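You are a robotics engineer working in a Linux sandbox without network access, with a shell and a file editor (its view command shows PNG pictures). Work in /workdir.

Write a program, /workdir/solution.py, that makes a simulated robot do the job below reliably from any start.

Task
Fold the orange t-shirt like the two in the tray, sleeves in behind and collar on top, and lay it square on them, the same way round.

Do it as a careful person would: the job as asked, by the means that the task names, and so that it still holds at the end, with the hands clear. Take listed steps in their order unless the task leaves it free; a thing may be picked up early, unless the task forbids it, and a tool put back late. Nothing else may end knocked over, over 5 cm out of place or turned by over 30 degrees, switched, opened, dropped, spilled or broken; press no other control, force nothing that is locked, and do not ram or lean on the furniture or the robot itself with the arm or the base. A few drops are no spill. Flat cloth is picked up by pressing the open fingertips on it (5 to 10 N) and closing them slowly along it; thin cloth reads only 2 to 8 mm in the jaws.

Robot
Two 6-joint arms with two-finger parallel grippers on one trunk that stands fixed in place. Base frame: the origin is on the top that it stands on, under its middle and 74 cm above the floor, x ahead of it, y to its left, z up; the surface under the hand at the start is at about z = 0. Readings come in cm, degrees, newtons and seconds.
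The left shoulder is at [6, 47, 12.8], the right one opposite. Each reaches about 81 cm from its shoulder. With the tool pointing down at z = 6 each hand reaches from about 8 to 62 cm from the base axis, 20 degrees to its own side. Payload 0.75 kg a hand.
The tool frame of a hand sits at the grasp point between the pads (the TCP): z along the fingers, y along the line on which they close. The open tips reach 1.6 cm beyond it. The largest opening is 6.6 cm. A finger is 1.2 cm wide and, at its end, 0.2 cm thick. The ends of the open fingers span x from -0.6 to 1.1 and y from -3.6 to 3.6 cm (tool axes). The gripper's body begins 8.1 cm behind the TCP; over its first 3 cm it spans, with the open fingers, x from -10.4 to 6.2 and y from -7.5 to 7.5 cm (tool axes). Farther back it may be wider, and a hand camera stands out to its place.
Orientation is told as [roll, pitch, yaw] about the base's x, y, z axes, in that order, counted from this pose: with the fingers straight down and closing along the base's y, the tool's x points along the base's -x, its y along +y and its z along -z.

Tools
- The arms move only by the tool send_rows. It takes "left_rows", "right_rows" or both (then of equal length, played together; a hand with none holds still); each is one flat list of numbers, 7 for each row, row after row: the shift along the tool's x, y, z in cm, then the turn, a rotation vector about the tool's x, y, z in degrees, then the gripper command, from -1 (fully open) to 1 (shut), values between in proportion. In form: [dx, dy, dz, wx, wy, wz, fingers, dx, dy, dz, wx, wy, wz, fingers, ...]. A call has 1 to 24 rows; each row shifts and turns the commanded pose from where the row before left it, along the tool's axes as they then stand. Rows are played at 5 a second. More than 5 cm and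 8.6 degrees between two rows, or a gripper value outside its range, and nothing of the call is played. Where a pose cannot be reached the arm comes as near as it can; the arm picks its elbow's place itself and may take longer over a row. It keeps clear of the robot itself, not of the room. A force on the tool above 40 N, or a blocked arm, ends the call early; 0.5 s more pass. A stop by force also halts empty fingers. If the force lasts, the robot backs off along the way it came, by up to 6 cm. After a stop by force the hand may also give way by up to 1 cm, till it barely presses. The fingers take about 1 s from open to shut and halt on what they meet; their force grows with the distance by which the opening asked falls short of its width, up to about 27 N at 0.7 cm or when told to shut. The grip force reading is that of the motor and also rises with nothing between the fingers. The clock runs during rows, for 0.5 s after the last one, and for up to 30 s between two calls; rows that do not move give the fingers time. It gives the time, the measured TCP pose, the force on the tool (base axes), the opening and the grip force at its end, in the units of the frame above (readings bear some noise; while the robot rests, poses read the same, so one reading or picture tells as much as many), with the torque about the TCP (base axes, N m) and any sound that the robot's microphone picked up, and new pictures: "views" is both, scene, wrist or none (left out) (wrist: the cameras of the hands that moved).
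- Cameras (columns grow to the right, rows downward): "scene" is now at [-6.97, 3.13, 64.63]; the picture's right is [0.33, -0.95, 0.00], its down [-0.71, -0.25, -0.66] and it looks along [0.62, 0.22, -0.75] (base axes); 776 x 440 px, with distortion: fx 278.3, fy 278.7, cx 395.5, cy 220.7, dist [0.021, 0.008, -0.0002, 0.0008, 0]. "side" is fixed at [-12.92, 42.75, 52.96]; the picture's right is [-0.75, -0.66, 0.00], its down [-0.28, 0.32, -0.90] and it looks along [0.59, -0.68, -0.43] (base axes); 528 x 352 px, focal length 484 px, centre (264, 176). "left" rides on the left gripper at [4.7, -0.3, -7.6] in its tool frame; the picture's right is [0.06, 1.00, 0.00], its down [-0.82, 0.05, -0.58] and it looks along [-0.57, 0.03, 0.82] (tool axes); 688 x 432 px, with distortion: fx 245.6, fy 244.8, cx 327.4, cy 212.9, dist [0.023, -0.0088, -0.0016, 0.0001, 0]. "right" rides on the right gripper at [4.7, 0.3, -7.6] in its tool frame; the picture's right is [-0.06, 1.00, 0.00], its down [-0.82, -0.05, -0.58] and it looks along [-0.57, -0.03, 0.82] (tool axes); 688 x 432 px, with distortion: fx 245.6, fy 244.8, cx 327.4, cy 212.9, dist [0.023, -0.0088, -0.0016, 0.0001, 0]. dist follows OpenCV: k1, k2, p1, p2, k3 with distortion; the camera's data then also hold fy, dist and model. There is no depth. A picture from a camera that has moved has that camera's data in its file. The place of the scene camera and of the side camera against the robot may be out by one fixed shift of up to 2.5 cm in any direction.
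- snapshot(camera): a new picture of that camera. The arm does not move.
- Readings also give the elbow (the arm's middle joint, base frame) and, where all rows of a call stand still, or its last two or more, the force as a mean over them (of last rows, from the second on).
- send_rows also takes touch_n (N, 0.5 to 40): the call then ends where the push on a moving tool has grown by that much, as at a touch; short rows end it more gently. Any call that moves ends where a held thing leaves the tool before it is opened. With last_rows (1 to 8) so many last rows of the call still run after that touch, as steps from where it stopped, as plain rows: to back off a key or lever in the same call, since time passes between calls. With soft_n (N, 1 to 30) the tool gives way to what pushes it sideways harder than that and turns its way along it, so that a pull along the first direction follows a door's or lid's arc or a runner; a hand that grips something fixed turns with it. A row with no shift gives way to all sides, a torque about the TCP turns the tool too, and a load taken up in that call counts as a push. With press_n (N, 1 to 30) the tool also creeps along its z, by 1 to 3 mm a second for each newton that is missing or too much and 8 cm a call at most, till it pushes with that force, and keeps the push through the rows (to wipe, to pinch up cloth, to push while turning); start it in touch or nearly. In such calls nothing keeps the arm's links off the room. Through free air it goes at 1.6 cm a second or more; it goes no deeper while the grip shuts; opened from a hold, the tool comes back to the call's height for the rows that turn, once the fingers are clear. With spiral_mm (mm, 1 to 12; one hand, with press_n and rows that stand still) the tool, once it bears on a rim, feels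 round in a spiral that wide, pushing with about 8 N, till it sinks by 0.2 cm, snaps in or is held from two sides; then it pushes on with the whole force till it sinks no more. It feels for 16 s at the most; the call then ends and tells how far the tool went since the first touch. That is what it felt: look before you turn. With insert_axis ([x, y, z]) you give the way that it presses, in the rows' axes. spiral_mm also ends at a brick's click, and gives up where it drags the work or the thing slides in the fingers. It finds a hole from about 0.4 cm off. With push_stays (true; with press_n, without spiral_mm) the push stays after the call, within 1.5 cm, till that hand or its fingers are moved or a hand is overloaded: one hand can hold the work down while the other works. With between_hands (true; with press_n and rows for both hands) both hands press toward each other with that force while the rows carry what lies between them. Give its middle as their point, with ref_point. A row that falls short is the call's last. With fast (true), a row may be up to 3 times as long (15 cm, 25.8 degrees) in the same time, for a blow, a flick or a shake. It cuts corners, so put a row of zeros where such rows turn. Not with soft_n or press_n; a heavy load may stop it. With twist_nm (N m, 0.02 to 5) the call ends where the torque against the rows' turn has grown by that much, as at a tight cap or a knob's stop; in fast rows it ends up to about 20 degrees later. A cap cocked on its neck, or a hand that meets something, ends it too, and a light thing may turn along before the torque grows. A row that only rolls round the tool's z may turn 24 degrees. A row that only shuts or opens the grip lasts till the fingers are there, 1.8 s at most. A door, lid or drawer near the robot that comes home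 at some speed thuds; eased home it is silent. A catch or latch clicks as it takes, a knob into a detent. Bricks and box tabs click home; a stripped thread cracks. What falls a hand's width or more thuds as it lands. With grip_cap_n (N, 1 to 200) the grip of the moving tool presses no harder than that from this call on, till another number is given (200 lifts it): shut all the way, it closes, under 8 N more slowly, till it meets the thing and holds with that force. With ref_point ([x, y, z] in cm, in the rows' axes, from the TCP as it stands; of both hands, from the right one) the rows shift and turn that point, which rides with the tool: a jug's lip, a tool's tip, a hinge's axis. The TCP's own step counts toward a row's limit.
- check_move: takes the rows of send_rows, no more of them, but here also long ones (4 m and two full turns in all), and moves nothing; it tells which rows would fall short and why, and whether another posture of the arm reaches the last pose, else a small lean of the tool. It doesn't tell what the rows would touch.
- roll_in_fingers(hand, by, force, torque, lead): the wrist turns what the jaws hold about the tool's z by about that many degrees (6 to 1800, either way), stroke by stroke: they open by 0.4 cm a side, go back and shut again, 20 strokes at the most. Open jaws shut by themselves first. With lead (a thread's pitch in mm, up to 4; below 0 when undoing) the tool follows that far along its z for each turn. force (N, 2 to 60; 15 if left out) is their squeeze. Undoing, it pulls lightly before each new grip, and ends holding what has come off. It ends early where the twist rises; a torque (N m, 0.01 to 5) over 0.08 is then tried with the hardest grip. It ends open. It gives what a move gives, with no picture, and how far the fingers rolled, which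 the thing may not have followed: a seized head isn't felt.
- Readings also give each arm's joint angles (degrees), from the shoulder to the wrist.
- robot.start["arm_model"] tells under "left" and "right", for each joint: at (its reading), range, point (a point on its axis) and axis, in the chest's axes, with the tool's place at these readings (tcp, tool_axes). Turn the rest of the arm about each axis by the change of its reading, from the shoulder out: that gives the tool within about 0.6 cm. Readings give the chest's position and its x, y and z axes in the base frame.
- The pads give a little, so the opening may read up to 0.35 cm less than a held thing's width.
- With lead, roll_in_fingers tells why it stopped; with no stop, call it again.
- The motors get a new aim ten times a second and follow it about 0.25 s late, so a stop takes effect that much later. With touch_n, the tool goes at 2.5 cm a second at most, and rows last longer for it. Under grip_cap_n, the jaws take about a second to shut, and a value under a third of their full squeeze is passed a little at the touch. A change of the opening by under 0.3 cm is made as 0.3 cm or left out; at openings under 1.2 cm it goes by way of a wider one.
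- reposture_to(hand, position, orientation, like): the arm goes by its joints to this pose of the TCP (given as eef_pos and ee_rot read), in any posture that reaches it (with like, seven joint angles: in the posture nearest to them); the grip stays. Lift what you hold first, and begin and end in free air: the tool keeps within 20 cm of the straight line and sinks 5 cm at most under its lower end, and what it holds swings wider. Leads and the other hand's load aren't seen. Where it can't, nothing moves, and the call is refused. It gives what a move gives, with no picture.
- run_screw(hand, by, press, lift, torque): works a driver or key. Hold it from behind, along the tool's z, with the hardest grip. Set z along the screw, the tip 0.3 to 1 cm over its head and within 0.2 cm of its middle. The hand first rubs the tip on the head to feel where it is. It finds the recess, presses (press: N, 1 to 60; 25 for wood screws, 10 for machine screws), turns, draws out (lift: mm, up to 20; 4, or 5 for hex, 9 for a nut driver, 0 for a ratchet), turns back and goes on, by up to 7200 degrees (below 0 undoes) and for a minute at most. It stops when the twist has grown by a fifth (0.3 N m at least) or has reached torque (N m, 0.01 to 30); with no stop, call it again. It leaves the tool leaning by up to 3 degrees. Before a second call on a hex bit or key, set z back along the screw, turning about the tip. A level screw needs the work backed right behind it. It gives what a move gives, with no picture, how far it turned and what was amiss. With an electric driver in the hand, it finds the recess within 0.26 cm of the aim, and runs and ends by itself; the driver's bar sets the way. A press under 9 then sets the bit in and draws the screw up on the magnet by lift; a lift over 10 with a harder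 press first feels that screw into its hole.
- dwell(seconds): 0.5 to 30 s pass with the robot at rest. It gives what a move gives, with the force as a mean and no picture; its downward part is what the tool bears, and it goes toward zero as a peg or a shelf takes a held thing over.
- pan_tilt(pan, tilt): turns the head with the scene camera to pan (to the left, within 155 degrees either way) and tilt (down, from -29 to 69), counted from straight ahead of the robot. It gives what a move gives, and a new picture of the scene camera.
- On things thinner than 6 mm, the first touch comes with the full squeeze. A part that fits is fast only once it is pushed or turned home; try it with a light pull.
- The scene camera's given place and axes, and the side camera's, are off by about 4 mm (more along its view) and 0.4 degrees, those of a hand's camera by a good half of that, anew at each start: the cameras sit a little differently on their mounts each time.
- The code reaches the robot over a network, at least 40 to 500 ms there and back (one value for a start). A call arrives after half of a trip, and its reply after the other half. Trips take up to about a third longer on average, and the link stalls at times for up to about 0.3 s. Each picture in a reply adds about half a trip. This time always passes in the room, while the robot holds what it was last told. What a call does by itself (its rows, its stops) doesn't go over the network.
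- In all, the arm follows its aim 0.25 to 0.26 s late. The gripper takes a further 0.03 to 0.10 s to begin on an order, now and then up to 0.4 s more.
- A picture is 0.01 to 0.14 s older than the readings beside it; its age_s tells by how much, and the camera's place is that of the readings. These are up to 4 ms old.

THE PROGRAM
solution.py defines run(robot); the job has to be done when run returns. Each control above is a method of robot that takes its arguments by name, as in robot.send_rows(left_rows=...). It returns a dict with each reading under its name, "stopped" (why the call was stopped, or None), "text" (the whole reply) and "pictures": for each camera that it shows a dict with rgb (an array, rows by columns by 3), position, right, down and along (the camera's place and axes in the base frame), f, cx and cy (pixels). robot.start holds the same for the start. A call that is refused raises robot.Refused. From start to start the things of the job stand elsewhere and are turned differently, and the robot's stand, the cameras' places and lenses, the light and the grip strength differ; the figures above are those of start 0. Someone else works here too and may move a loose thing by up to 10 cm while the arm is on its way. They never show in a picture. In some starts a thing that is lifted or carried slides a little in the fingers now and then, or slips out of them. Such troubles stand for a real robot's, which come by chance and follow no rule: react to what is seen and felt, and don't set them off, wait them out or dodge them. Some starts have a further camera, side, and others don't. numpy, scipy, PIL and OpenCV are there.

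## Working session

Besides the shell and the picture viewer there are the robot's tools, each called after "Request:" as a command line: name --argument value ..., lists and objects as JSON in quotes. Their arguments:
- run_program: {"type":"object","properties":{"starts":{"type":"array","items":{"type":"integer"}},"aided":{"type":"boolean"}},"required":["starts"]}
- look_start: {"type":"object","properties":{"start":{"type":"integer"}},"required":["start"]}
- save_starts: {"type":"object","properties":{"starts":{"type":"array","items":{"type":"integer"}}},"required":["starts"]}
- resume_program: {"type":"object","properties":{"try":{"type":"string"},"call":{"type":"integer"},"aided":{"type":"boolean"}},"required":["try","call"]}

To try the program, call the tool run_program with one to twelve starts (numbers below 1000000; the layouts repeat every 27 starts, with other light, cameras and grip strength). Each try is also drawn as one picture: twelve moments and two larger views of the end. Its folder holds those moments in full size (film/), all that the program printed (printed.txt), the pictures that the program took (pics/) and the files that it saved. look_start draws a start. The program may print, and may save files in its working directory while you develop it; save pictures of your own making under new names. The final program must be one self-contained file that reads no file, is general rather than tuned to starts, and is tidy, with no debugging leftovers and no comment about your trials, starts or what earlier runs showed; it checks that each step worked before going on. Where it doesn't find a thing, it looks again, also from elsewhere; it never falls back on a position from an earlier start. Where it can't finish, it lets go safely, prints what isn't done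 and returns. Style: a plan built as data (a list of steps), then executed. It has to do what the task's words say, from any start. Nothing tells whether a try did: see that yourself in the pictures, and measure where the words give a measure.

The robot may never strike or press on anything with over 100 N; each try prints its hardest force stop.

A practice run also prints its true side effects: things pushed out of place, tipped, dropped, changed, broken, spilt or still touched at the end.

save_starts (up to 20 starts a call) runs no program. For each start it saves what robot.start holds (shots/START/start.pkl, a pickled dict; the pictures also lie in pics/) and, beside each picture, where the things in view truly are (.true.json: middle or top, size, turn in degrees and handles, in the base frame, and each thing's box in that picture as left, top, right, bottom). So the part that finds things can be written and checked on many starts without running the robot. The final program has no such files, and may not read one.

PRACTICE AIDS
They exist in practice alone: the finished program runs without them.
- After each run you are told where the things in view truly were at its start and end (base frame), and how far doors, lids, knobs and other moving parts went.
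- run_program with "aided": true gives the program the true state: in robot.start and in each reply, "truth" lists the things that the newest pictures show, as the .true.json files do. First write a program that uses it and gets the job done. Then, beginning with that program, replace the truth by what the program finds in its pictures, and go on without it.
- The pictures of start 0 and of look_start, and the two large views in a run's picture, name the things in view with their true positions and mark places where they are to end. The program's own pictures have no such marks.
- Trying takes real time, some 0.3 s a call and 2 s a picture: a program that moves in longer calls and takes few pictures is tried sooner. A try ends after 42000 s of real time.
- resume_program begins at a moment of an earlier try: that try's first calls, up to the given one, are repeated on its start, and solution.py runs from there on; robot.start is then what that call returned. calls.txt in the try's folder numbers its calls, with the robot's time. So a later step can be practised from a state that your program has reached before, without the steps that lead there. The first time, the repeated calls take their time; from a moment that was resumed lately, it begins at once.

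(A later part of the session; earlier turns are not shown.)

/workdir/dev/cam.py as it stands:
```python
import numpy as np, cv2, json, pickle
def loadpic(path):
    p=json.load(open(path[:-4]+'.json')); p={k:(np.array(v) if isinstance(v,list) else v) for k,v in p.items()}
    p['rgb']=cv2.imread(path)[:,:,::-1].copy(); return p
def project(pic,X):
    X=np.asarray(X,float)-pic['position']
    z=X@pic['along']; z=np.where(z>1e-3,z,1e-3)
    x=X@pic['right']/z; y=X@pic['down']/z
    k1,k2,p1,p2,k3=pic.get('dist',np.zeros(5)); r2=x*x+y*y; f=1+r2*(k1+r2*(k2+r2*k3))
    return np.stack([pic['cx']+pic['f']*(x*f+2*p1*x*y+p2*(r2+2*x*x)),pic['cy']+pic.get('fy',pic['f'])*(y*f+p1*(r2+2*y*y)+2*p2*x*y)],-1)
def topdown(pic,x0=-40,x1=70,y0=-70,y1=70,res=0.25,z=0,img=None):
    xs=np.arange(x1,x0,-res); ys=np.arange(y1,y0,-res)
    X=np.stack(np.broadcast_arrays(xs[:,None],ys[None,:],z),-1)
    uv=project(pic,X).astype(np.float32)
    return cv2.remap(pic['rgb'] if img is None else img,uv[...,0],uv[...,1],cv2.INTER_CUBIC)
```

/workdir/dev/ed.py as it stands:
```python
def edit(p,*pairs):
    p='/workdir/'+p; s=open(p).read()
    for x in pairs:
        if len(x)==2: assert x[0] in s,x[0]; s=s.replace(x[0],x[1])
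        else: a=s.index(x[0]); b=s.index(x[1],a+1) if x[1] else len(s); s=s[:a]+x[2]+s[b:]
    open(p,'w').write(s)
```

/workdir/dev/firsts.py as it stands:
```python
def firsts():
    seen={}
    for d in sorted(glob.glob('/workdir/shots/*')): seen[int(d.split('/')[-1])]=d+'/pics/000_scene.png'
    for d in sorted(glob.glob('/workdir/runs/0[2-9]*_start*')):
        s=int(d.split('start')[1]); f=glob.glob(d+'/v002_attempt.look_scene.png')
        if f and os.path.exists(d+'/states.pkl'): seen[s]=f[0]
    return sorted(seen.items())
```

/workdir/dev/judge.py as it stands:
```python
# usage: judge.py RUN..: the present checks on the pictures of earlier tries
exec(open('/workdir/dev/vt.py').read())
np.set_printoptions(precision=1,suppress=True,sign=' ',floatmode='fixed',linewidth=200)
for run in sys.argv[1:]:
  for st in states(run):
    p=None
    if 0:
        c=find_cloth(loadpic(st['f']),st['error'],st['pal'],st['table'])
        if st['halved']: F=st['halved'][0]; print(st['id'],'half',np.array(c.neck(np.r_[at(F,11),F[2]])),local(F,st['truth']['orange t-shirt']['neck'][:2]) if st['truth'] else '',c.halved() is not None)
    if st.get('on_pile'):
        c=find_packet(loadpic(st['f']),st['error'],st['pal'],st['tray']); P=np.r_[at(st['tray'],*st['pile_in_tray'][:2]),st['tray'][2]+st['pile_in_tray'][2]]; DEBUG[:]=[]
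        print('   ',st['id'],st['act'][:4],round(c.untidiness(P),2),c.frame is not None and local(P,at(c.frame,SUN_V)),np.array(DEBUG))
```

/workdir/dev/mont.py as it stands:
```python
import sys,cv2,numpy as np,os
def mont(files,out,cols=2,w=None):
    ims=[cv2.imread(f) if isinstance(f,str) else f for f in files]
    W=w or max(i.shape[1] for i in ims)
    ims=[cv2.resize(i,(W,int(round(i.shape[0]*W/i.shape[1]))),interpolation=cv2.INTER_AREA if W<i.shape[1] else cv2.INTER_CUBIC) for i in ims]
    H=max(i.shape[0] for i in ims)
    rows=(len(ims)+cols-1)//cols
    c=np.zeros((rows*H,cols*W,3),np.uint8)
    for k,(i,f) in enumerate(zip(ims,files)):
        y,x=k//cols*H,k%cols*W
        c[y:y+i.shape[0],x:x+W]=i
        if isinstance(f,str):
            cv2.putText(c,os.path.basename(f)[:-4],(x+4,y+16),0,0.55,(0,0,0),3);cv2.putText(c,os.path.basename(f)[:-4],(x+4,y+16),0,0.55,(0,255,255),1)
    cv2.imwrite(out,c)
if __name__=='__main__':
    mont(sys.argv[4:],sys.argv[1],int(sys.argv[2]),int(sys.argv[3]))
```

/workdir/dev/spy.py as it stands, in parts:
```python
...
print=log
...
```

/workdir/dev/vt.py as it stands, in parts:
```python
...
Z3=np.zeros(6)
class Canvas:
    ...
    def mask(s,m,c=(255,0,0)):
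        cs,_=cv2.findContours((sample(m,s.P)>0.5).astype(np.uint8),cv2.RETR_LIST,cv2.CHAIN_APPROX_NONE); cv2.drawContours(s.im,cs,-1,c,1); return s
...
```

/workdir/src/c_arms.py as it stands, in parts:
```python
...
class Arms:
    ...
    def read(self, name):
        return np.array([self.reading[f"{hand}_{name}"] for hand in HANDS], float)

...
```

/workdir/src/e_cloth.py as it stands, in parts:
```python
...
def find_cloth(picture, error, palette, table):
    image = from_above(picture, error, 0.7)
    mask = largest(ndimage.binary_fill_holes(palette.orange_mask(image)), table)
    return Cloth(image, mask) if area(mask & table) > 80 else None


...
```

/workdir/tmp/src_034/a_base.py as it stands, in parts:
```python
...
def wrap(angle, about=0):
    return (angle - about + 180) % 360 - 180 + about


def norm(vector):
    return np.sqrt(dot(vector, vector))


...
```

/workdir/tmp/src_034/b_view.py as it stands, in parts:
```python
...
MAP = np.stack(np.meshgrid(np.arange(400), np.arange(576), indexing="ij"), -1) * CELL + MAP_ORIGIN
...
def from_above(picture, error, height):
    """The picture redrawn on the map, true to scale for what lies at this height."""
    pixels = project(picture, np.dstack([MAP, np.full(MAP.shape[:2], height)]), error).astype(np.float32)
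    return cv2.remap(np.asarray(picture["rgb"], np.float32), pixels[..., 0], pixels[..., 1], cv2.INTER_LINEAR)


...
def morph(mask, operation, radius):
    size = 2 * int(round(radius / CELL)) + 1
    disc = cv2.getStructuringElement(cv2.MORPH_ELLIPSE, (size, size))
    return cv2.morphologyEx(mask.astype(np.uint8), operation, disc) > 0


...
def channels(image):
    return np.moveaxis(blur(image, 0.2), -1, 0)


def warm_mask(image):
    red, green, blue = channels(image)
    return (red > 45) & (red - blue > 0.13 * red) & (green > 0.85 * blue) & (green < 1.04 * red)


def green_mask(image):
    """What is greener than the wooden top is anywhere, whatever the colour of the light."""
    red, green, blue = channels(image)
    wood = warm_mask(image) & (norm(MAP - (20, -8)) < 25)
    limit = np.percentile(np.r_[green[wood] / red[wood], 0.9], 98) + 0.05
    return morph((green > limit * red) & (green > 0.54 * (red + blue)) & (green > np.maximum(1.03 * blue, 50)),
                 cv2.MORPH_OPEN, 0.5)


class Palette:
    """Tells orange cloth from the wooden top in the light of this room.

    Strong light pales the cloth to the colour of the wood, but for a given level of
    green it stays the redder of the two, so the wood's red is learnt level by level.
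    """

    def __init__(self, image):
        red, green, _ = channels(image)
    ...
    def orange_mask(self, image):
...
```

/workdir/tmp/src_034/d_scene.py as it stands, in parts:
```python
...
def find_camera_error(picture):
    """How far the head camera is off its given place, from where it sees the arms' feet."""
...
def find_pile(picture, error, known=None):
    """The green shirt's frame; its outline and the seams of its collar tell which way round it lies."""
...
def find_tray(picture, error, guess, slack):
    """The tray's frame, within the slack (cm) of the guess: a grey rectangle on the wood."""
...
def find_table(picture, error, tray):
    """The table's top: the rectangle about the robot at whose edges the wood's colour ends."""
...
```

View /workdir/tmp/m2.png

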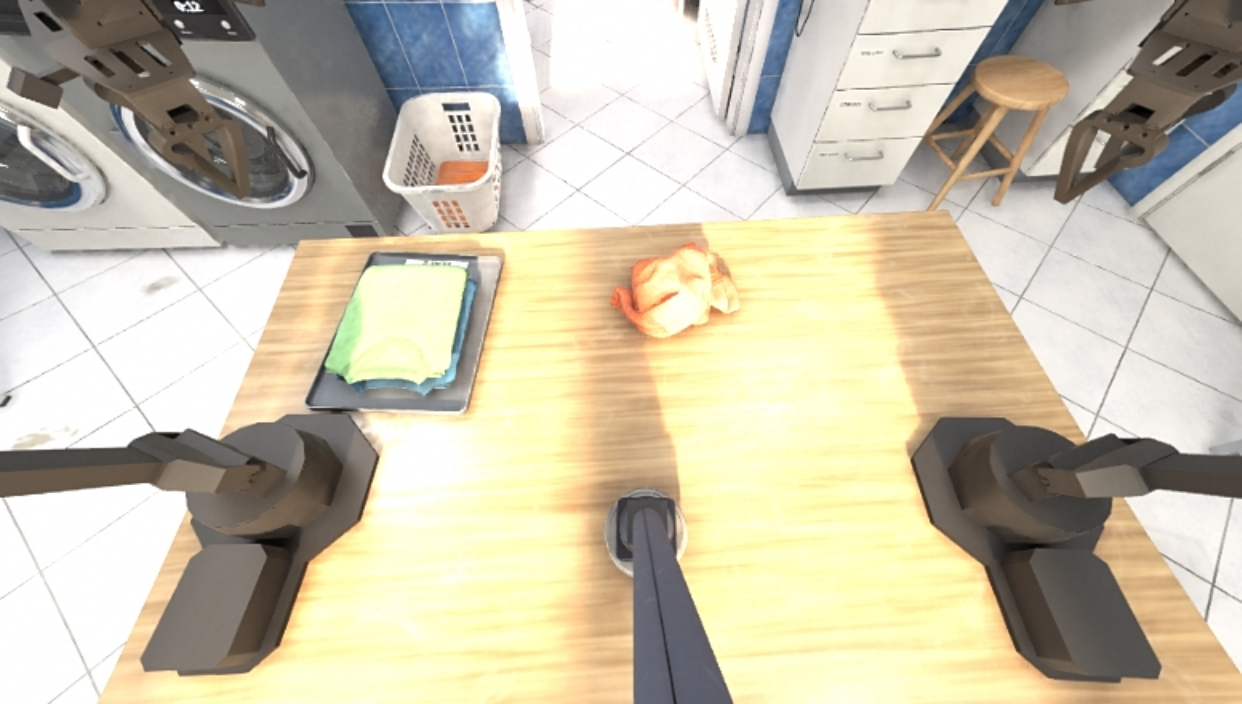

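View /workdir/tmp/m.png

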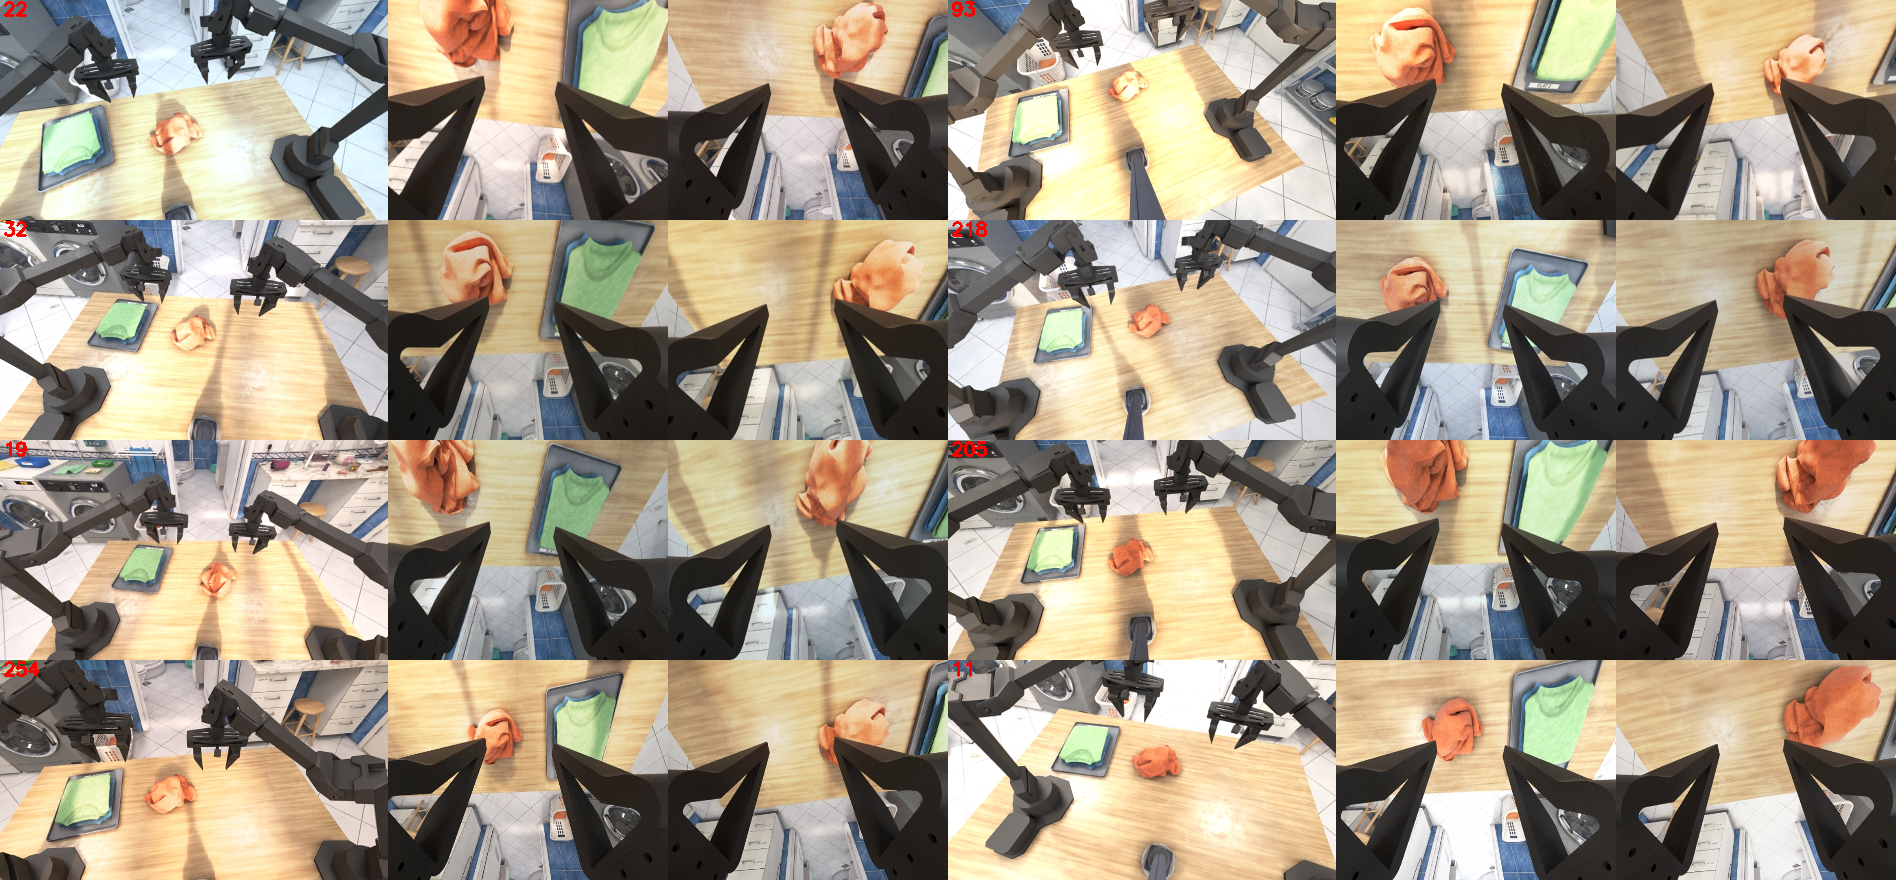

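```bash
cd /workdir && python3 - <<'EOF'
exec(open('/workdir/dev/vt.py').read())
p=loadpic('runs/034_start93/v002_attempt.look_scene.png'); e=find_camera_error(p); print(e)
im=from_above(p,e,4.1); r,g,b=channels(im)
ims=[]
for m in (green_mask(im),(g>1.02*r)&(g>1.03*b)&(g>50),(g>250)&(g>=r-1)&(g>1.03*b), morph((g>245)&(g>=r-2)&(g>1.03*b),cv2.MORPH_OPEN,2)):
    ims.append(Canvas(im,5,60,-40,60,5).mask(m).im)
mont(ims,'tmp/m.png',2)
pal=Palette(from_above(p,e,0)); print(np.c_[pal.greens,pal.reds].round().tolist())
EOF
```

```text
[-1.04977224  1.29303567 -0.54721107  0.05287202  0.05275687  0.11202327]
[[0.0, 0.0], [94.0, 105.0], [98.0, 109.0], [102.0, 112.0], [106.0, 118.0], [110.0, 125.0], [114.0, 125.0], [118.0, 127.0], [122.0, 132.0], [126.0, 142.0], [130.0, 149.0], [134.0, 159.0], [138.0, 164.0], [142.0, 171.0], [146.0, 175.0], [150.0, 180.0], [154.0, 185.0], [158.0, 190.0], [162.0, 196.0], [166.0, 201.0], [170.0, 205.0], [174.0, 210.0], [178.0, 213.0], [182.0, 217.0], [186.0, 221.0], [190.0, 225.0], [194.0, 230.0], [198.0, 235.0], [202.0, 240.0], [206.0, 245.0], [210.0, 249.0], [214.0, 251.0], [218.0, 252.0], [222.0, 253.0], [226.0, 253.0], [230.0, 253.0], [234.0, 253.0], [238.0, 253.0], [242.0, 253.0], [246.0, 254.0], [250.0, 254.0], [254.0, 255.0], [256.0, 256.0]]
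```

View /workdir/tmp/m.png

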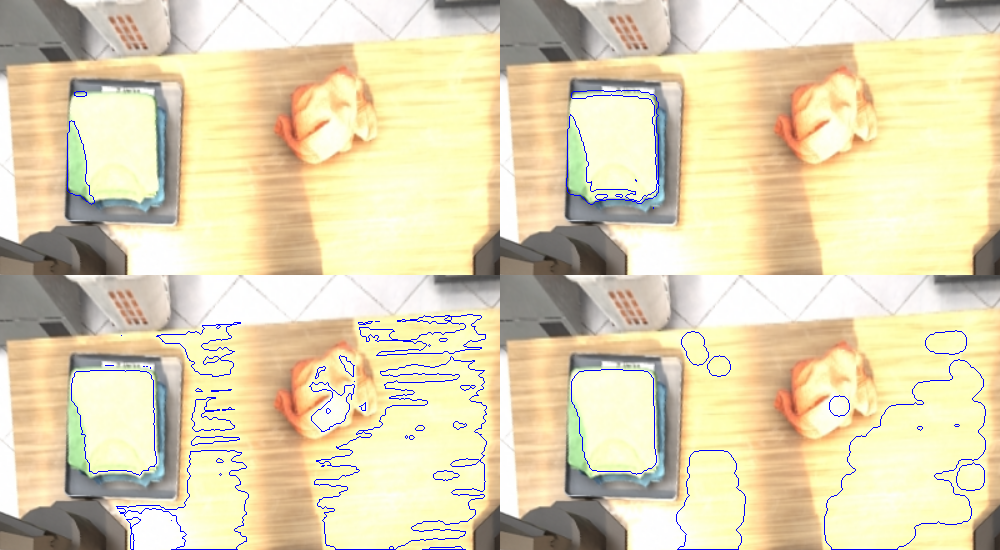

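```bash
cd /workdir && cat > tmp/e9.py <<'EOF'
import sys; sys.path.insert(0,'/workdir/dev')
from ed import edit
edit('src/b_view.py',
("def green_mask(image):","class Palette",'''def green_mask(image):
    """What is greener than the wooden top is anywhere, in any light, and the glare that it encloses."""
    red, green, blue = channels(image)
    wood = warm_mask(image) & (norm(MAP - (20, -8)) < 25)
    greener = (green / (red + 0.1) - np.percentile(np.r_[green[wood] / red[wood], 0.9], 98)) * (green > 1.03 * blue)
    glare = ndimage.binary_fill_holes(morph((greener > 0.02) & (green > 130), cv2.MORPH_CLOSE, 1)) & (green > 225)
    return morph((glare & (greener > -0.02) & (green > 1.06 * blue))
                 | ((greener > 0.05) & (green > np.maximum(0.54 * (red + blue), 50))), cv2.MORPH_OPEN, 0.5)


'''))
EOF
python3 tmp/e9.py; cat dev/piles.py dev/firsts.py
```

```text
# usage: piles.py RUN.. : pile fit against the truth
exec(open('/workdir/dev/vt.py').read())
sys.argv=sys.argv; from packets import framed,txt
np.set_printoptions(precision=1,suppress=True,sign=' ',floatmode='fixed')
ims=[];E=[]
for run in sys.argv[1:]:
  for st in states(run):
    if st['act'] not in('search','draw_tray') or not st['truth']: continue
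    g=st['truth']['folded green t-shirt']; T=st['truth']['ironing tray']; P=np.r_[g['centre'][:2],g['yaw']-90]; T=np.r_[T['centre'][:2],T['yaw']-90]
    p=loadpic(st['f']); B=find_pile(p,st['error'])
    if B is None: print(st['id'],'none'); continue
    Tb=find_tray(p,st['error'],B,3.2)
    e=np.r_[local(P,B[:2]),wrap(B[2]-P[2]),local(T,Tb[:2]),wrap(Tb[2]-T[2])]; E.append(e)
    print(st['id'],st['act'][:4],e,'in tray',np.r_[local(T,P[:2]),P[2]-T[2]])
    if abs(e[2])>2.5 or norm(e[:2])>0.9:
        im,f=framed(p,st['error'],P,3.6); cv2.polylines(im,[f(local(P,placed(B,PILE_OUTLINE)))],True,(0,0,255),1); txt(im,st['id']+str(e[:3])); ims.append(im)
print(np.mean(E,0),np.std(E,0)); 
if ims: mont(ims,'/workdir/tmp/m.png',6)
def firsts():
    seen={}
    for d in sorted(glob.glob('/workdir/shots/*')): seen[int(d.split('/')[-1])]=d+'/pics/000_scene.png'
    for d in sorted(glob.glob('/workdir/runs/0[2-9]*_start*')):
        s=int(d.split('start')[1]); f=glob.glob(d+'/v002_attempt.look_scene.png')
        if f and os.path.exists(d+'/states.pkl'): seen[s]=f[0]
    return sorted(seen.items())
```

Request:
save_starts --starts '[300,301,302,303,304,305,306,307,308,309,310,311,312,313,314,315,316,317,318,319]'

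```text
shots/300: start.pkl, pics/000_scene.true.json, pics/000_right.true.json, pics/000_left.true.json, pics/000_side.true.json
shots/301: start.pkl, pics/000_scene.true.json, pics/000_right.true.json, pics/000_left.true.json, pics/000_side.true.json
shots/302: start.pkl, pics/000_scene.true.json, pics/000_right.true.json, pics/000_left.true.json, pics/000_side.true.json
shots/303: start.pkl, pics/000_scene.true.json, pics/000_right.true.json, pics/000_left.true.json, pics/000_side.true.json
shots/304: start.pkl, pics/000_scene.true.json, pics/000_right.true.json, pics/000_left.true.json, pics/000_side.true.json
shots/305: start.pkl, pics/000_scene.true.json, pics/000_right.true.json, pics/000_left.true.json, pics/000_side.true.json
shots/306: start.pkl, pics/000_scene.true.json, pics/000_right.true.json, pics/000_left.true.json, pics/000_side.true.json
shots/307: start.pkl, pics/000_scene.true.json, pics/000_right.true.json, pics/000_left.true.json, pics/000_side.true.json
shots/308: start.pkl, pics/000_scene.true.json, pics/000_right.true.json, pics/000_left.true.json, pics/000_side.true.json
shots/309: start.pkl, pics/000_scene.true.json, pics/000_right.true.json, pics/000_left.true.json, pics/000_side.true.json
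shots/310: start.pkl, pics/000_scene.true.json, pics/000_right.true.json, pics/000_left.true.json, pics/000_side.true.json
shots/311: start.pkl, pics/000_scene.true.json, pics/000_right.true.json, pics/000_left.true.json, pics/000_side.true.json
shots/312: start.pkl, pics/000_scene.true.json, pics/000_right.true.json, pics/000_left.true.json, pics/000_side.true.json
shots/313: start.pkl, pics/000_scene.true.json, pics/000_right.true.json, pics/000_left.true.json, pics/000_side.true.json
shots/314: start.pkl, pics/000_scene.true.json, pics/000_right.true.json, pics/000_left.true.json, pics/000_side.true.json
shots/315: start.pkl, pics/000_scene.true.json, pics/000_right.true.json, pics/000_left.true.json, pics/000_side.true.json
shots/316: start.pkl, pics/000_scene.true.json, pics/000_right.true.json, pics/000_left.true.json, pics/000_side.true.json
shots/317: start.pkl, pics/000_scene.true.json, pics/000_right.true.json, pics/000_left.true.json, pics/000_side.true.json
shots/318: start.pkl, pics/000_scene.true.json, pics/000_right.true.json, pics/000_left.true.json, pics/000_side.true.json
shots/319: start.pkl, pics/000_scene.true.json, pics/000_right.true.json, pics/000_left.true.json, pics/000_side.true.json
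```

Request:
save_starts --starts '[320,321,322,323,324,325,326,327,328,329,330,331,332,333,334,335,336,337,338,339]'

```text
shots/320: start.pkl, pics/000_scene.true.json, pics/000_right.true.json, pics/000_left.true.json, pics/000_side.true.json
shots/321: start.pkl, pics/000_scene.true.json, pics/000_right.true.json, pics/000_left.true.json, pics/000_side.true.json
shots/322: start.pkl, pics/000_scene.true.json, pics/000_right.true.json, pics/000_left.true.json, pics/000_side.true.json
shots/323: start.pkl, pics/000_scene.true.json, pics/000_right.true.json, pics/000_left.true.json, pics/000_side.true.json
shots/324: start.pkl, pics/000_scene.true.json, pics/000_right.true.json, pics/000_left.true.json, pics/000_side.true.json
shots/325: start.pkl, pics/000_scene.true.json, pics/000_right.true.json, pics/000_left.true.json, pics/000_side.true.json
shots/326: start.pkl, pics/000_scene.true.json, pics/000_right.true.json, pics/000_left.true.json, pics/000_side.true.json
shots/327: start.pkl, pics/000_scene.true.json, pics/000_right.true.json, pics/000_left.true.json, pics/000_side.true.json
shots/328: start.pkl, pics/000_scene.true.json, pics/000_right.true.json, pics/000_left.true.json, pics/000_side.true.json
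shots/329: start.pkl, pics/000_scene.true.json, pics/000_right.true.json, pics/000_left.true.json, pics/000_side.true.json
shots/330: start.pkl, pics/000_scene.true.json, pics/000_right.true.json, pics/000_left.true.json, pics/000_side.true.json
shots/331: start.pkl, pics/000_scene.true.json, pics/000_right.true.json, pics/000_left.true.json, pics/000_side.true.json
shots/332: start.pkl, pics/000_scene.true.json, pics/000_right.true.json, pics/000_left.true.json, pics/000_side.true.json
shots/333: start.pkl, pics/000_scene.true.json, pics/000_right.true.json, pics/000_left.true.json, pics/000_side.true.json
shots/334: start.pkl, pics/000_scene.true.json, pics/000_right.true.json, pics/000_left.true.json, pics/000_side.true.json
shots/335: start.pkl, pics/000_scene.true.json, pics/000_right.true.json, pics/000_left.true.json, pics/000_side.true.json
shots/336: start.pkl, pics/000_scene.true.json, pics/000_right.true.json, pics/000_left.true.json, pics/000_side.true.json
shots/337: start.pkl, pics/000_scene.true.json, pics/000_right.true.json, pics/000_left.true.json, pics/000_side.true.json
shots/338: start.pkl, pics/000_scene.true.json, pics/000_right.true.json, pics/000_left.true.json, pics/000_side.true.json
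shots/339: start.pkl, pics/000_scene.true.json, pics/000_right.true.json, pics/000_left.true.json, pics/000_side.true.json
```

Request:
save_starts --starts '[340,341,342,343,344,345,346,347,348,349,350,351,352,353,354,355,356,357,358,359]'

```text
shots/340: start.pkl, pics/000_scene.true.json, pics/000_right.true.json, pics/000_left.true.json, pics/000_side.true.json
shots/341: start.pkl, pics/000_scene.true.json, pics/000_right.true.json, pics/000_left.true.json, pics/000_side.true.json
shots/342: start.pkl, pics/000_scene.true.json, pics/000_right.true.json, pics/000_left.true.json, pics/000_side.true.json
shots/343: start.pkl, pics/000_scene.true.json, pics/000_right.true.json, pics/000_left.true.json, pics/000_side.true.json
shots/344: start.pkl, pics/000_scene.true.json, pics/000_right.true.json, pics/000_left.true.json, pics/000_side.true.json
shots/345: start.pkl, pics/000_scene.true.json, pics/000_right.true.json, pics/000_left.true.json, pics/000_side.true.json
shots/346: start.pkl, pics/000_scene.true.json, pics/000_right.true.json, pics/000_left.true.json, pics/000_side.true.json
shots/347: start.pkl, pics/000_scene.true.json, pics/000_right.true.json, pics/000_left.true.json, pics/000_side.true.json
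shots/348: start.pkl, pics/000_scene.true.json, pics/000_right.true.json, pics/000_left.true.json, pics/000_side.true.json
shots/349: start.pkl, pics/000_scene.true.json, pics/000_right.true.json, pics/000_left.true.json, pics/000_side.true.json
shots/350: start.pkl, pics/000_scene.true.json, pics/000_right.true.json, pics/000_left.true.json, pics/000_side.true.json
shots/351: start.pkl, pics/000_scene.true.json, pics/000_right.true.json, pics/000_left.true.json, pics/000_side.true.json
shots/352: start.pkl, pics/000_scene.true.json, pics/000_right.true.json, pics/000_left.true.json, pics/000_side.true.json
shots/353: start.pkl, pics/000_scene.true.json, pics/000_right.true.json, pics/000_left.true.json, pics/000_side.true.json
shots/354: start.pkl, pics/000_scene.true.json, pics/000_right.true.json, pics/000_left.true.json, pics/000_side.true.json
shots/355: start.pkl, pics/000_scene.true.json, pics/000_right.true.json, pics/000_left.true.json, pics/000_side.true.json
shots/356: start.pkl, pics/000_scene.true.json, pics/000_right.true.json, pics/000_left.true.json, pics/000_side.true.json
shots/357: start.pkl, pics/000_scene.true.json, pics/000_right.true.json, pics/000_left.true.json, pics/000_side.true.json
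shots/358: start.pkl, pics/000_scene.true.json, pics/000_right.true.json, pics/000_left.true.json, pics/000_side.true.json
shots/359: start.pkl, pics/000_scene.true.json, pics/000_right.true.json, pics/000_left.true.json, pics/000_side.true.json
```

```bash
cd /workdir && cat > dev/look0.py <<'EOF'
# the first look on all known starts, against the truth
exec(open('/workdir/dev/vt.py').read()); exec(open('/workdir/dev/firsts.py').read())
np.set_printoptions(precision=1,suppress=True)
def truth(s):
    out={}
    for k in [s]+list(range(s%27,400,27)):
        for f in glob.glob(f'/workdir/shots/{k}/pics/*.true.json'):
            j=json.load(open(f)); j=j if isinstance(j,list) else j.get('things',j)
            for t in j: out.setdefault(t['name'],t)
    return out
ims=[];n=0;B=[]
for s,f in firsts():
    p=loadpic(f); e=find_camera_error(p); t=truth(s); why=''
    if 'folded green t-shirt' not in t: continue
    n+=1; g=t['folded green t-shirt']; P=np.r_[g['centre'][:2],g['yaw']-90]; tol=1.5
    if e is None:
        if 'runs' in f: why='noerr '
        e=Z3; tol=4.5
    pile=find_pile(p,e); tray=None
    if pile is None: why+='nopile'
    else:
        tray=find_tray(p,e,pile,3.2)
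        if norm(pile[:2]-P[:2])>tol or abs(wrap(pile[2]-P[2]))>4: why+=f'pile {pile-P}'
        if tray is None: why+='notray'
    im=from_above(p,e,0.7); pal=Palette(im); m=pal.orange_mask(im); c=None
    if tray is not None:
        c=find_cloth(p,e,pal,find_table(p,e,tray))
        if c is None: why+='nocloth'
        elif not 200<c.area<400: why+=f'area {c.area:.0f}'
    w=(norm(MAP-(25,0))<25)&(im.max(-1)>110); B.append((np.percentile(im[w][:,1],75),s))
    if why:
        cv=Canvas(im,-10,62,-42,58,2.6,f'{s} {why}').mask(m).mask(green_mask(im),(0,0,255)); ims.append(cv.im)
print(n,len(ims),[(s,s%27,int(b)) for b,s in sorted(B)[::-1][:20]],sorted(B)[:4]); mont(ims,'/workdir/tmp/m.png',7)
EOF
python3 dev/look0.py
```

```text
206 5 [(93, 12, 254), (22, 22, 251), (32, 5, 239), (205, 16, 236), (19, 19, 236), (54, 0, 236), (90, 9, 235), (218, 2, 233), (254, 11, 229), (11, 11, 228), (326, 2, 226), (5, 5, 226), (24, 24, 225), (55, 1, 225), (17, 17, 224), (225, 9, 223), (105, 24, 222), (0, 0, 222), (358, 7, 221), (355, 4, 220)] [(np.float32(149.43555), 351), (np.float32(152.96973), 347), (np.float32(153.61426), 3), (np.float32(156.30078), 10)]
```

View /workdir/tmp/m.png

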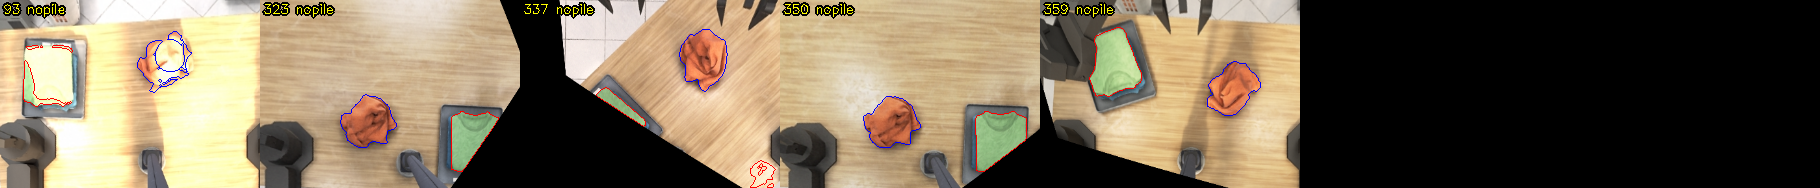

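```bash
cd /workdir && cat > tmp/e9.py <<'EOF'
import sys; sys.path.insert(0,'/workdir/dev')
from ed import edit
edit('src/b_view.py',
("def green_mask(image):","class Palette",'''def green_mask(image):
    """What is greener than the wooden top is anywhere, in any light, and the glare that it encloses."""
    red, green, blue = channels(image)
    wood = warm_mask(image) & (norm(MAP - (20, -8)) < 25)
    limit = np.percentile(np.r_[green[wood] / red[wood], 0.9], 98)
    tinted = (green > 0.54 * (red + blue)) & (green > np.maximum(1.03 * blue, 50))
    rims = morph(tinted & (green > max(limit + 0.015, 1) * red), cv2.MORPH_DILATE, 1.5)
    glare = morph(ndimage.binary_fill_holes(rims), cv2.MORPH_ERODE, 1.5) & (green > np.maximum(1.06 * blue, 200))
    return morph(morph(glare, cv2.MORPH_OPEN, 1) | (tinted & (green > (limit + 0.05) * red)), cv2.MORPH_OPEN, 0.5)


'''))
EOF
python3 tmp/e9.py; python3 dev/look0.py | cut -c1-10; python3 - <<'EOF'
exec(open('/workdir/dev/vt.py').read())
for f in sorted(glob.glob('runs/034_start93/v*png'))[:8]:
    p=loadpic(f); e=find_camera_error(p)
    if e is None: print('noerr'); continue
    P=find_pile(p,e); print(P,P is not None and find_tray(p,e,P,3.2))
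print([t for t in json.load(open('shots/93/pics/000_scene.true.json')) if 'green' in str(t)])
EOF
python3 dev/judge.py 034 038 | grep fold | cut -c1-22 | tr '\n' ' '
```

```text
206 5 [(93
[30.56598963 37.42872314 -0.44599542] [31.649811   37.16983234 -2.37596686]
noerr
noerr
[30.51424433 37.47499689 -0.83334823] [31.64627963 37.26907497 -2.31372529]
[30.52823236 37.41211664 -0.63334319] [31.63261456 37.1799504  -2.2411706 ]
noerr
noerr
[30.50012374 37.45156708 -1.03158462] [31.64690206 37.26073473 -2.43520662]
[]
    81:55 fold 0.5 [ 3     82:64 fold 0.68 [      83:56 fold 0.97 [      85:70 fold 0.65 [      86:61 fold 0.84 [      87:56 fold 3.84 [      88:63 fold 0.79 [      89:55 fold 0.59 [      90:52 fold 0.54 [      91:91 fold 1.25 [      94:68 fold 0.88 [      95:55 fold 0.65 [      96:51 fold 0.4 [ 2     98:58 fold 0.8 [ 3     100:80 fold 1.37 [     101:81 fold 0.59 [     103:55 fold 0.97 [     103:146 fold 1.27      104:59 fold 0.52 [     104:211 fold 4.35      105:99 fold 1.27 [     106:68 fold 0.62 [     106:189 fold 0.91      107:89 fold 1.25 [     107:168 fold 0.67      121:113 fold 0.4 [ 
```

View /workdir/tmp/m.png

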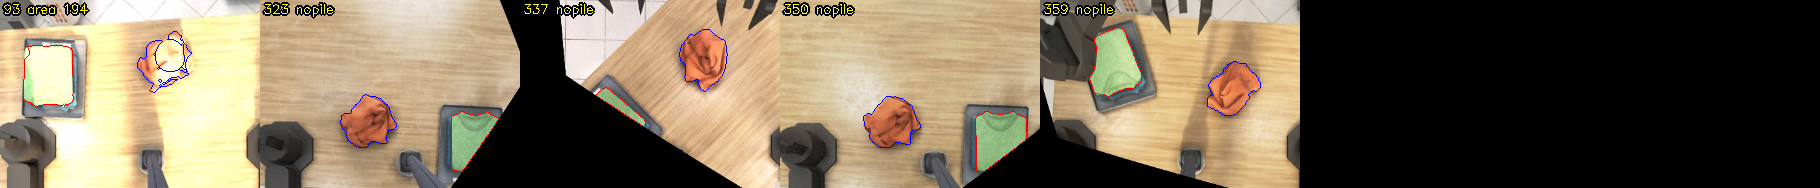

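```bash
cd /workdir && grep -A28 ">>> draw_tray" runs/038_start107/log.txt | cut -c1-250 | head -30; sed -n '/^21 /,/^37 /p' runs/038_start101/log.txt | cut -c1-200;  sed -n '/^112 /,/^123 /p' runs/038_start106/log.txt | cut -c1-200; sed -n '/^109 /,/^114 /p' runs/038_start101/log.txt | cut -c1-200
```

```text
>>> draw_tray
37 draw_tray.slide_tray t=106.4 cpu=0.9 |r -7.0,-22.6,4.6 F4 w2.77
38 draw_tray.slide_tray t=107.9 |r -7.7,-22.5,0.5 F7 w2.66 !! stopped in row 2 (right hand): the force on the tool passed its limit at 47 N (the readings are from after the stop); the commanded pose is now the measured one 
Setback while trying to draw the tray within reach of both hands: stopped in row 2 (right hand): the force on the tool passed its limit at 47 N (the readings are from after the stop); the commanded pose is now the measured one
39 let_go.release t=108.8 |r -7.7,-22.5,0.5 F8 w2.66
40 let_go.release t=110.0 |r -7.4,-22.7,8.5 F-5 w2.77
41 look.park t=112.7
   area 780 frame [20.3, 27.9, 305.3] hem None flat None halved 23.1 tray [7.2, -23.4, 177.2] laid False flaws [31.5, -34.0, 0.0, 9.6, -0.3, -0.4]
>>> draw_tray
42 draw_tray.slide_tray t=116.6 cpu=0.9 |r -8.0,-22.4,5.4 F3 w2.77
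43 draw_tray.slide_tray t=117.8 |r -7.9,-22.7,0.5 F15 w2.75
44 slide_tray.shut t=123.4 |r -8.0,-22.6,0.6 F14 w1.03
45 draw_tray.slide_tray t=127.2 |r 13.6,-28.5,0.6 F12 w0.5 !! None right hand out of reach, approached as far as the arm can: row 14 (row 14: the arm would meet the robot's body; short by 1.3 cm and 4.0 degrees)
Setback while trying to draw the tray within reach of both hands: a hand fell short of its place
46 let_go.release t=128.4 |r 13.8,-28.7,0.4 F6 w2.56
47 let_go.release t=129.7 |r 13.7,-29.2,8.6 F-5 w2.61
48 look.park t=132.9
   area 780 frame [20.2, 27.9, 305.6] hem None flat None halved 23.0 tray [23.1, -17.3, -132.1] laid False flaws [31.5, -34.0, 0.0, 9.8, -0.3, -0.2]
>>> draw_tray
49 draw_tray.slide_tray t=136.7 cpu=1.0 |r 14.2,-10.0,4.7 F3 w2.92
50 draw_tray.slide_tray t=137.9 |r 14.3,-9.4,0.4 F25 w2.75
51 slide_tray.shut t=143.5 |r 14.3,-9.2,0.4 F22 w1.53
52 draw_tray.slide_tray t=146.6 |r 10.8,-15.6,0.5 F15 w0.72
53 slide_tray.release t=147.6 |r 10.5,-15.8,0.4 F14 w2.36
54 slide_tray.release t=148.8 |r 10.3,-16.7,7.6 F-4 w2.41
55 look.park t=151.1
   area 780 frame [20.2, 27.9, 305.4] hem None flat None halved 23.1 tray [22.1, -21.9, -117.4] laid False flaws [31.5, -34.0, 0.0, 9.8, -0.3, -0.4]
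>>> fold_sides
56 fold_sides.pinch t=154.9 |l 16.5,18.4,3.6 F3 w6.44 |r 23.6,5.5,2.3 F2 w4.52
57 fold_sides.pinch t=155.9 |l 16.5,17.4,0.8 F22 w6.37 |r 23.8,6.1,0.5 F14 w4.45
21 hang_by_two.pinch t=72.9 cpu=1.0 |l 29.1,5.9,21.4 F-6 w4.06 |r 14.8,-24.1,21.8 F4 w4.01
22 hang_by_two.pinch t=76.0 |l 31.8,-17.8,3.2 F2 w4.06 |r 7.2,-13.2,3.7 F3 w4.01
23 hang_by_two.pinch t=77.9 |l 31.8,-18.2,0.4 F6 w3.96 |r 7.3,-13.2,0.2 F18 w3.98
24 hang_by_two.pinch t=78.8 |l 31.8,-18.3,0.4 F10 w4.03 |r 7.3,-13.2,0.2 F18 w3.98
25 pinch.shut t=84.6 |l 32.2,-18.1,0.3 F10 w0.29 |r 7.3,-13.0,0.3 F15 w0.53
26 spread.hang_by_two t=87.5 |l 26.4,-5.6,25.1 F-3 w0.24 |r 9.0,-10.3,25.3 F-2 w0.43 !! None left hand out of reach, approached as far as the arm can: row 9 (row 9: the arm is stretched; short by 1.4 
27 spread.hang_by_two t=88.5 |l 26.3,-5.6,25.0 F-0 w0.24 |r 9.1,-10.2,25.6 F1 w0.43 !! None left hand out of reach, approached as far as the arm can: row 1 (row 1: the arm is stretched; short by 0.3 c
Setback while trying to spread the shirt, front up: a hand fell short of its place
28 attempt.let_go t=90.0 |l 26.3,-5.5,25.0 F-1 w3.96 |r 9.1,-10.2,25.6 F0 w0.43
29 attempt.let_go t=94.4 |r 9.1,-10.3,26.3 F-6 w0.41
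30 let_go.trail t=96.5 |r 7.2,-18.1,34.4 F-5 w0.41 !! None right hand out of reach, approached as far as the arm can: row 6 (row 6: joint 5 at its end (1 is at the shoulder); short by 0.5 cm and 2.0 d
Setback while trying to spread the shirt, front up: a hand fell short of its place
31 attempt.let_go t=97.5 |r 7.1,-18.2,34.4 F-5 w0.41
32 attempt.let_go t=98.5 |r 7.1,-18.2,34.4 F-6 w0.41
33 let_go.trail t=101.2 |r 29.7,-26.2,53.0 F-12 w0.38
34 let_go.trail t=105.5 |r 30.7,18.2,1.4 F1 w0.38
35 trail.release t=107.7 |r 30.6,18.4,1.4 F1 w3.98
36 trail.release t=109.1 |r 30.1,20.6,7.3 F-3 w3.98
37 look.park t=112.7
112 hang_by_two.pinch t=302.1 cpu=1.1 |l 22.7,2.6,3.9 F3 w3.97 |r 31.9,-24.0,3.9 F3 w3.97
113 hang_by_two.pinch t=303.4 |l 22.6,2.2,0.8 F14 w3.97 |r 31.8,-24.0,0.5 F24 w4.03
114 pinch.shut t=304.9 |l 22.8,2.2,0.6 F11 w0.0 |r 31.7,-23.9,0.5 F15 w0.32
Setback while trying to open the shirt out until its hem shows: a hand has no hold on the shirt
115 let_go.release t=306.2 |l 22.3,2.0,0.6 F12 w2.56 |r 32.0,-23.8,0.5 F16 w2.53
116 let_go.release t=307.6 |l 22.0,3.3,6.5 F-4 w2.59 |r 31.1,-24.5,7.3 F-4 w2.62
117 look.park t=310.4
   area 530 frame None hem None flat None halved None tray [36.1, 43.1, 0.0] laid False flaws 
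>>> open_out
118 hang_by_two.pinch t=314.2 cpu=1.0 |l 25.2,15.2,3.8 F4 w4.0 |r 29.3,-24.0,3.8 F3 w4.03
119 hang_by_two.pinch t=315.4 |l 24.9,15.1,0.3 F8 w4.0 |r 29.2,-24.1,0.4 F27 w4.1
120 hang_by_two.pinch t=316.6 |l 25.0,14.9,0.2 F4 w4.0 |r 29.0,-24.1,0.4 F6 w3.71 !! stopped in row 1 (right hand): the held thing left the tool; the commanded pose is now the measured one 
Setback while trying to open the shirt out until its hem shows: stopped in row 1 (right hand): the held thing left the tool; the commanded pose is now the measured one
121 let_go.release t=317.5 |l 25.0,14.9,0.2 F4 w4.0 |r 29.1,-24.1,0.4 F3 w4.0
122 let_go.release t=318.9 |l 24.7,15.2,8.2 F-5 w4.0 |r 28.8,-24.2,8.5 F-4 w4.03
123 look.park t=321.4
109 hang_by_two.pinch t=303.1 cpu=1.1 |l 29.2,7.8,3.7 F4 w3.98 |r 7.6,-22.9,3.9 F4 w3.98
110 hang_by_two.pinch t=304.3 |l 29.0,7.3,-0.0 F12 w4.03 |r 7.6,-23.0,0.1 F29 w4.03
111 pinch.shut t=305.3 |l 28.9,7.2,-0.0 F-1 w0.29 |r 8.0,-23.3,0.1 F0 w1.39 !! stopped in row 1 (right hand): the force on the tool passed its limit at 49 N (the readings are from after the stop); the
Setback while trying to open the shirt out until its hem shows: stopped in row 1 (right hand): the force on the tool passed its limit at 49 N (the readings are from after the stop); the commanded pose
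112 let_go.release t=307.3 |l 29.0,7.2,-0.0 F5 w2.54 |r 8.7,-23.8,0.1 F13 w2.4
113 let_go.release t=308.7 |l 28.6,7.6,7.6 F-4 w2.59 |r 8.0,-23.5,8.4 F-4 w2.59
114 look.park t=311.7
```

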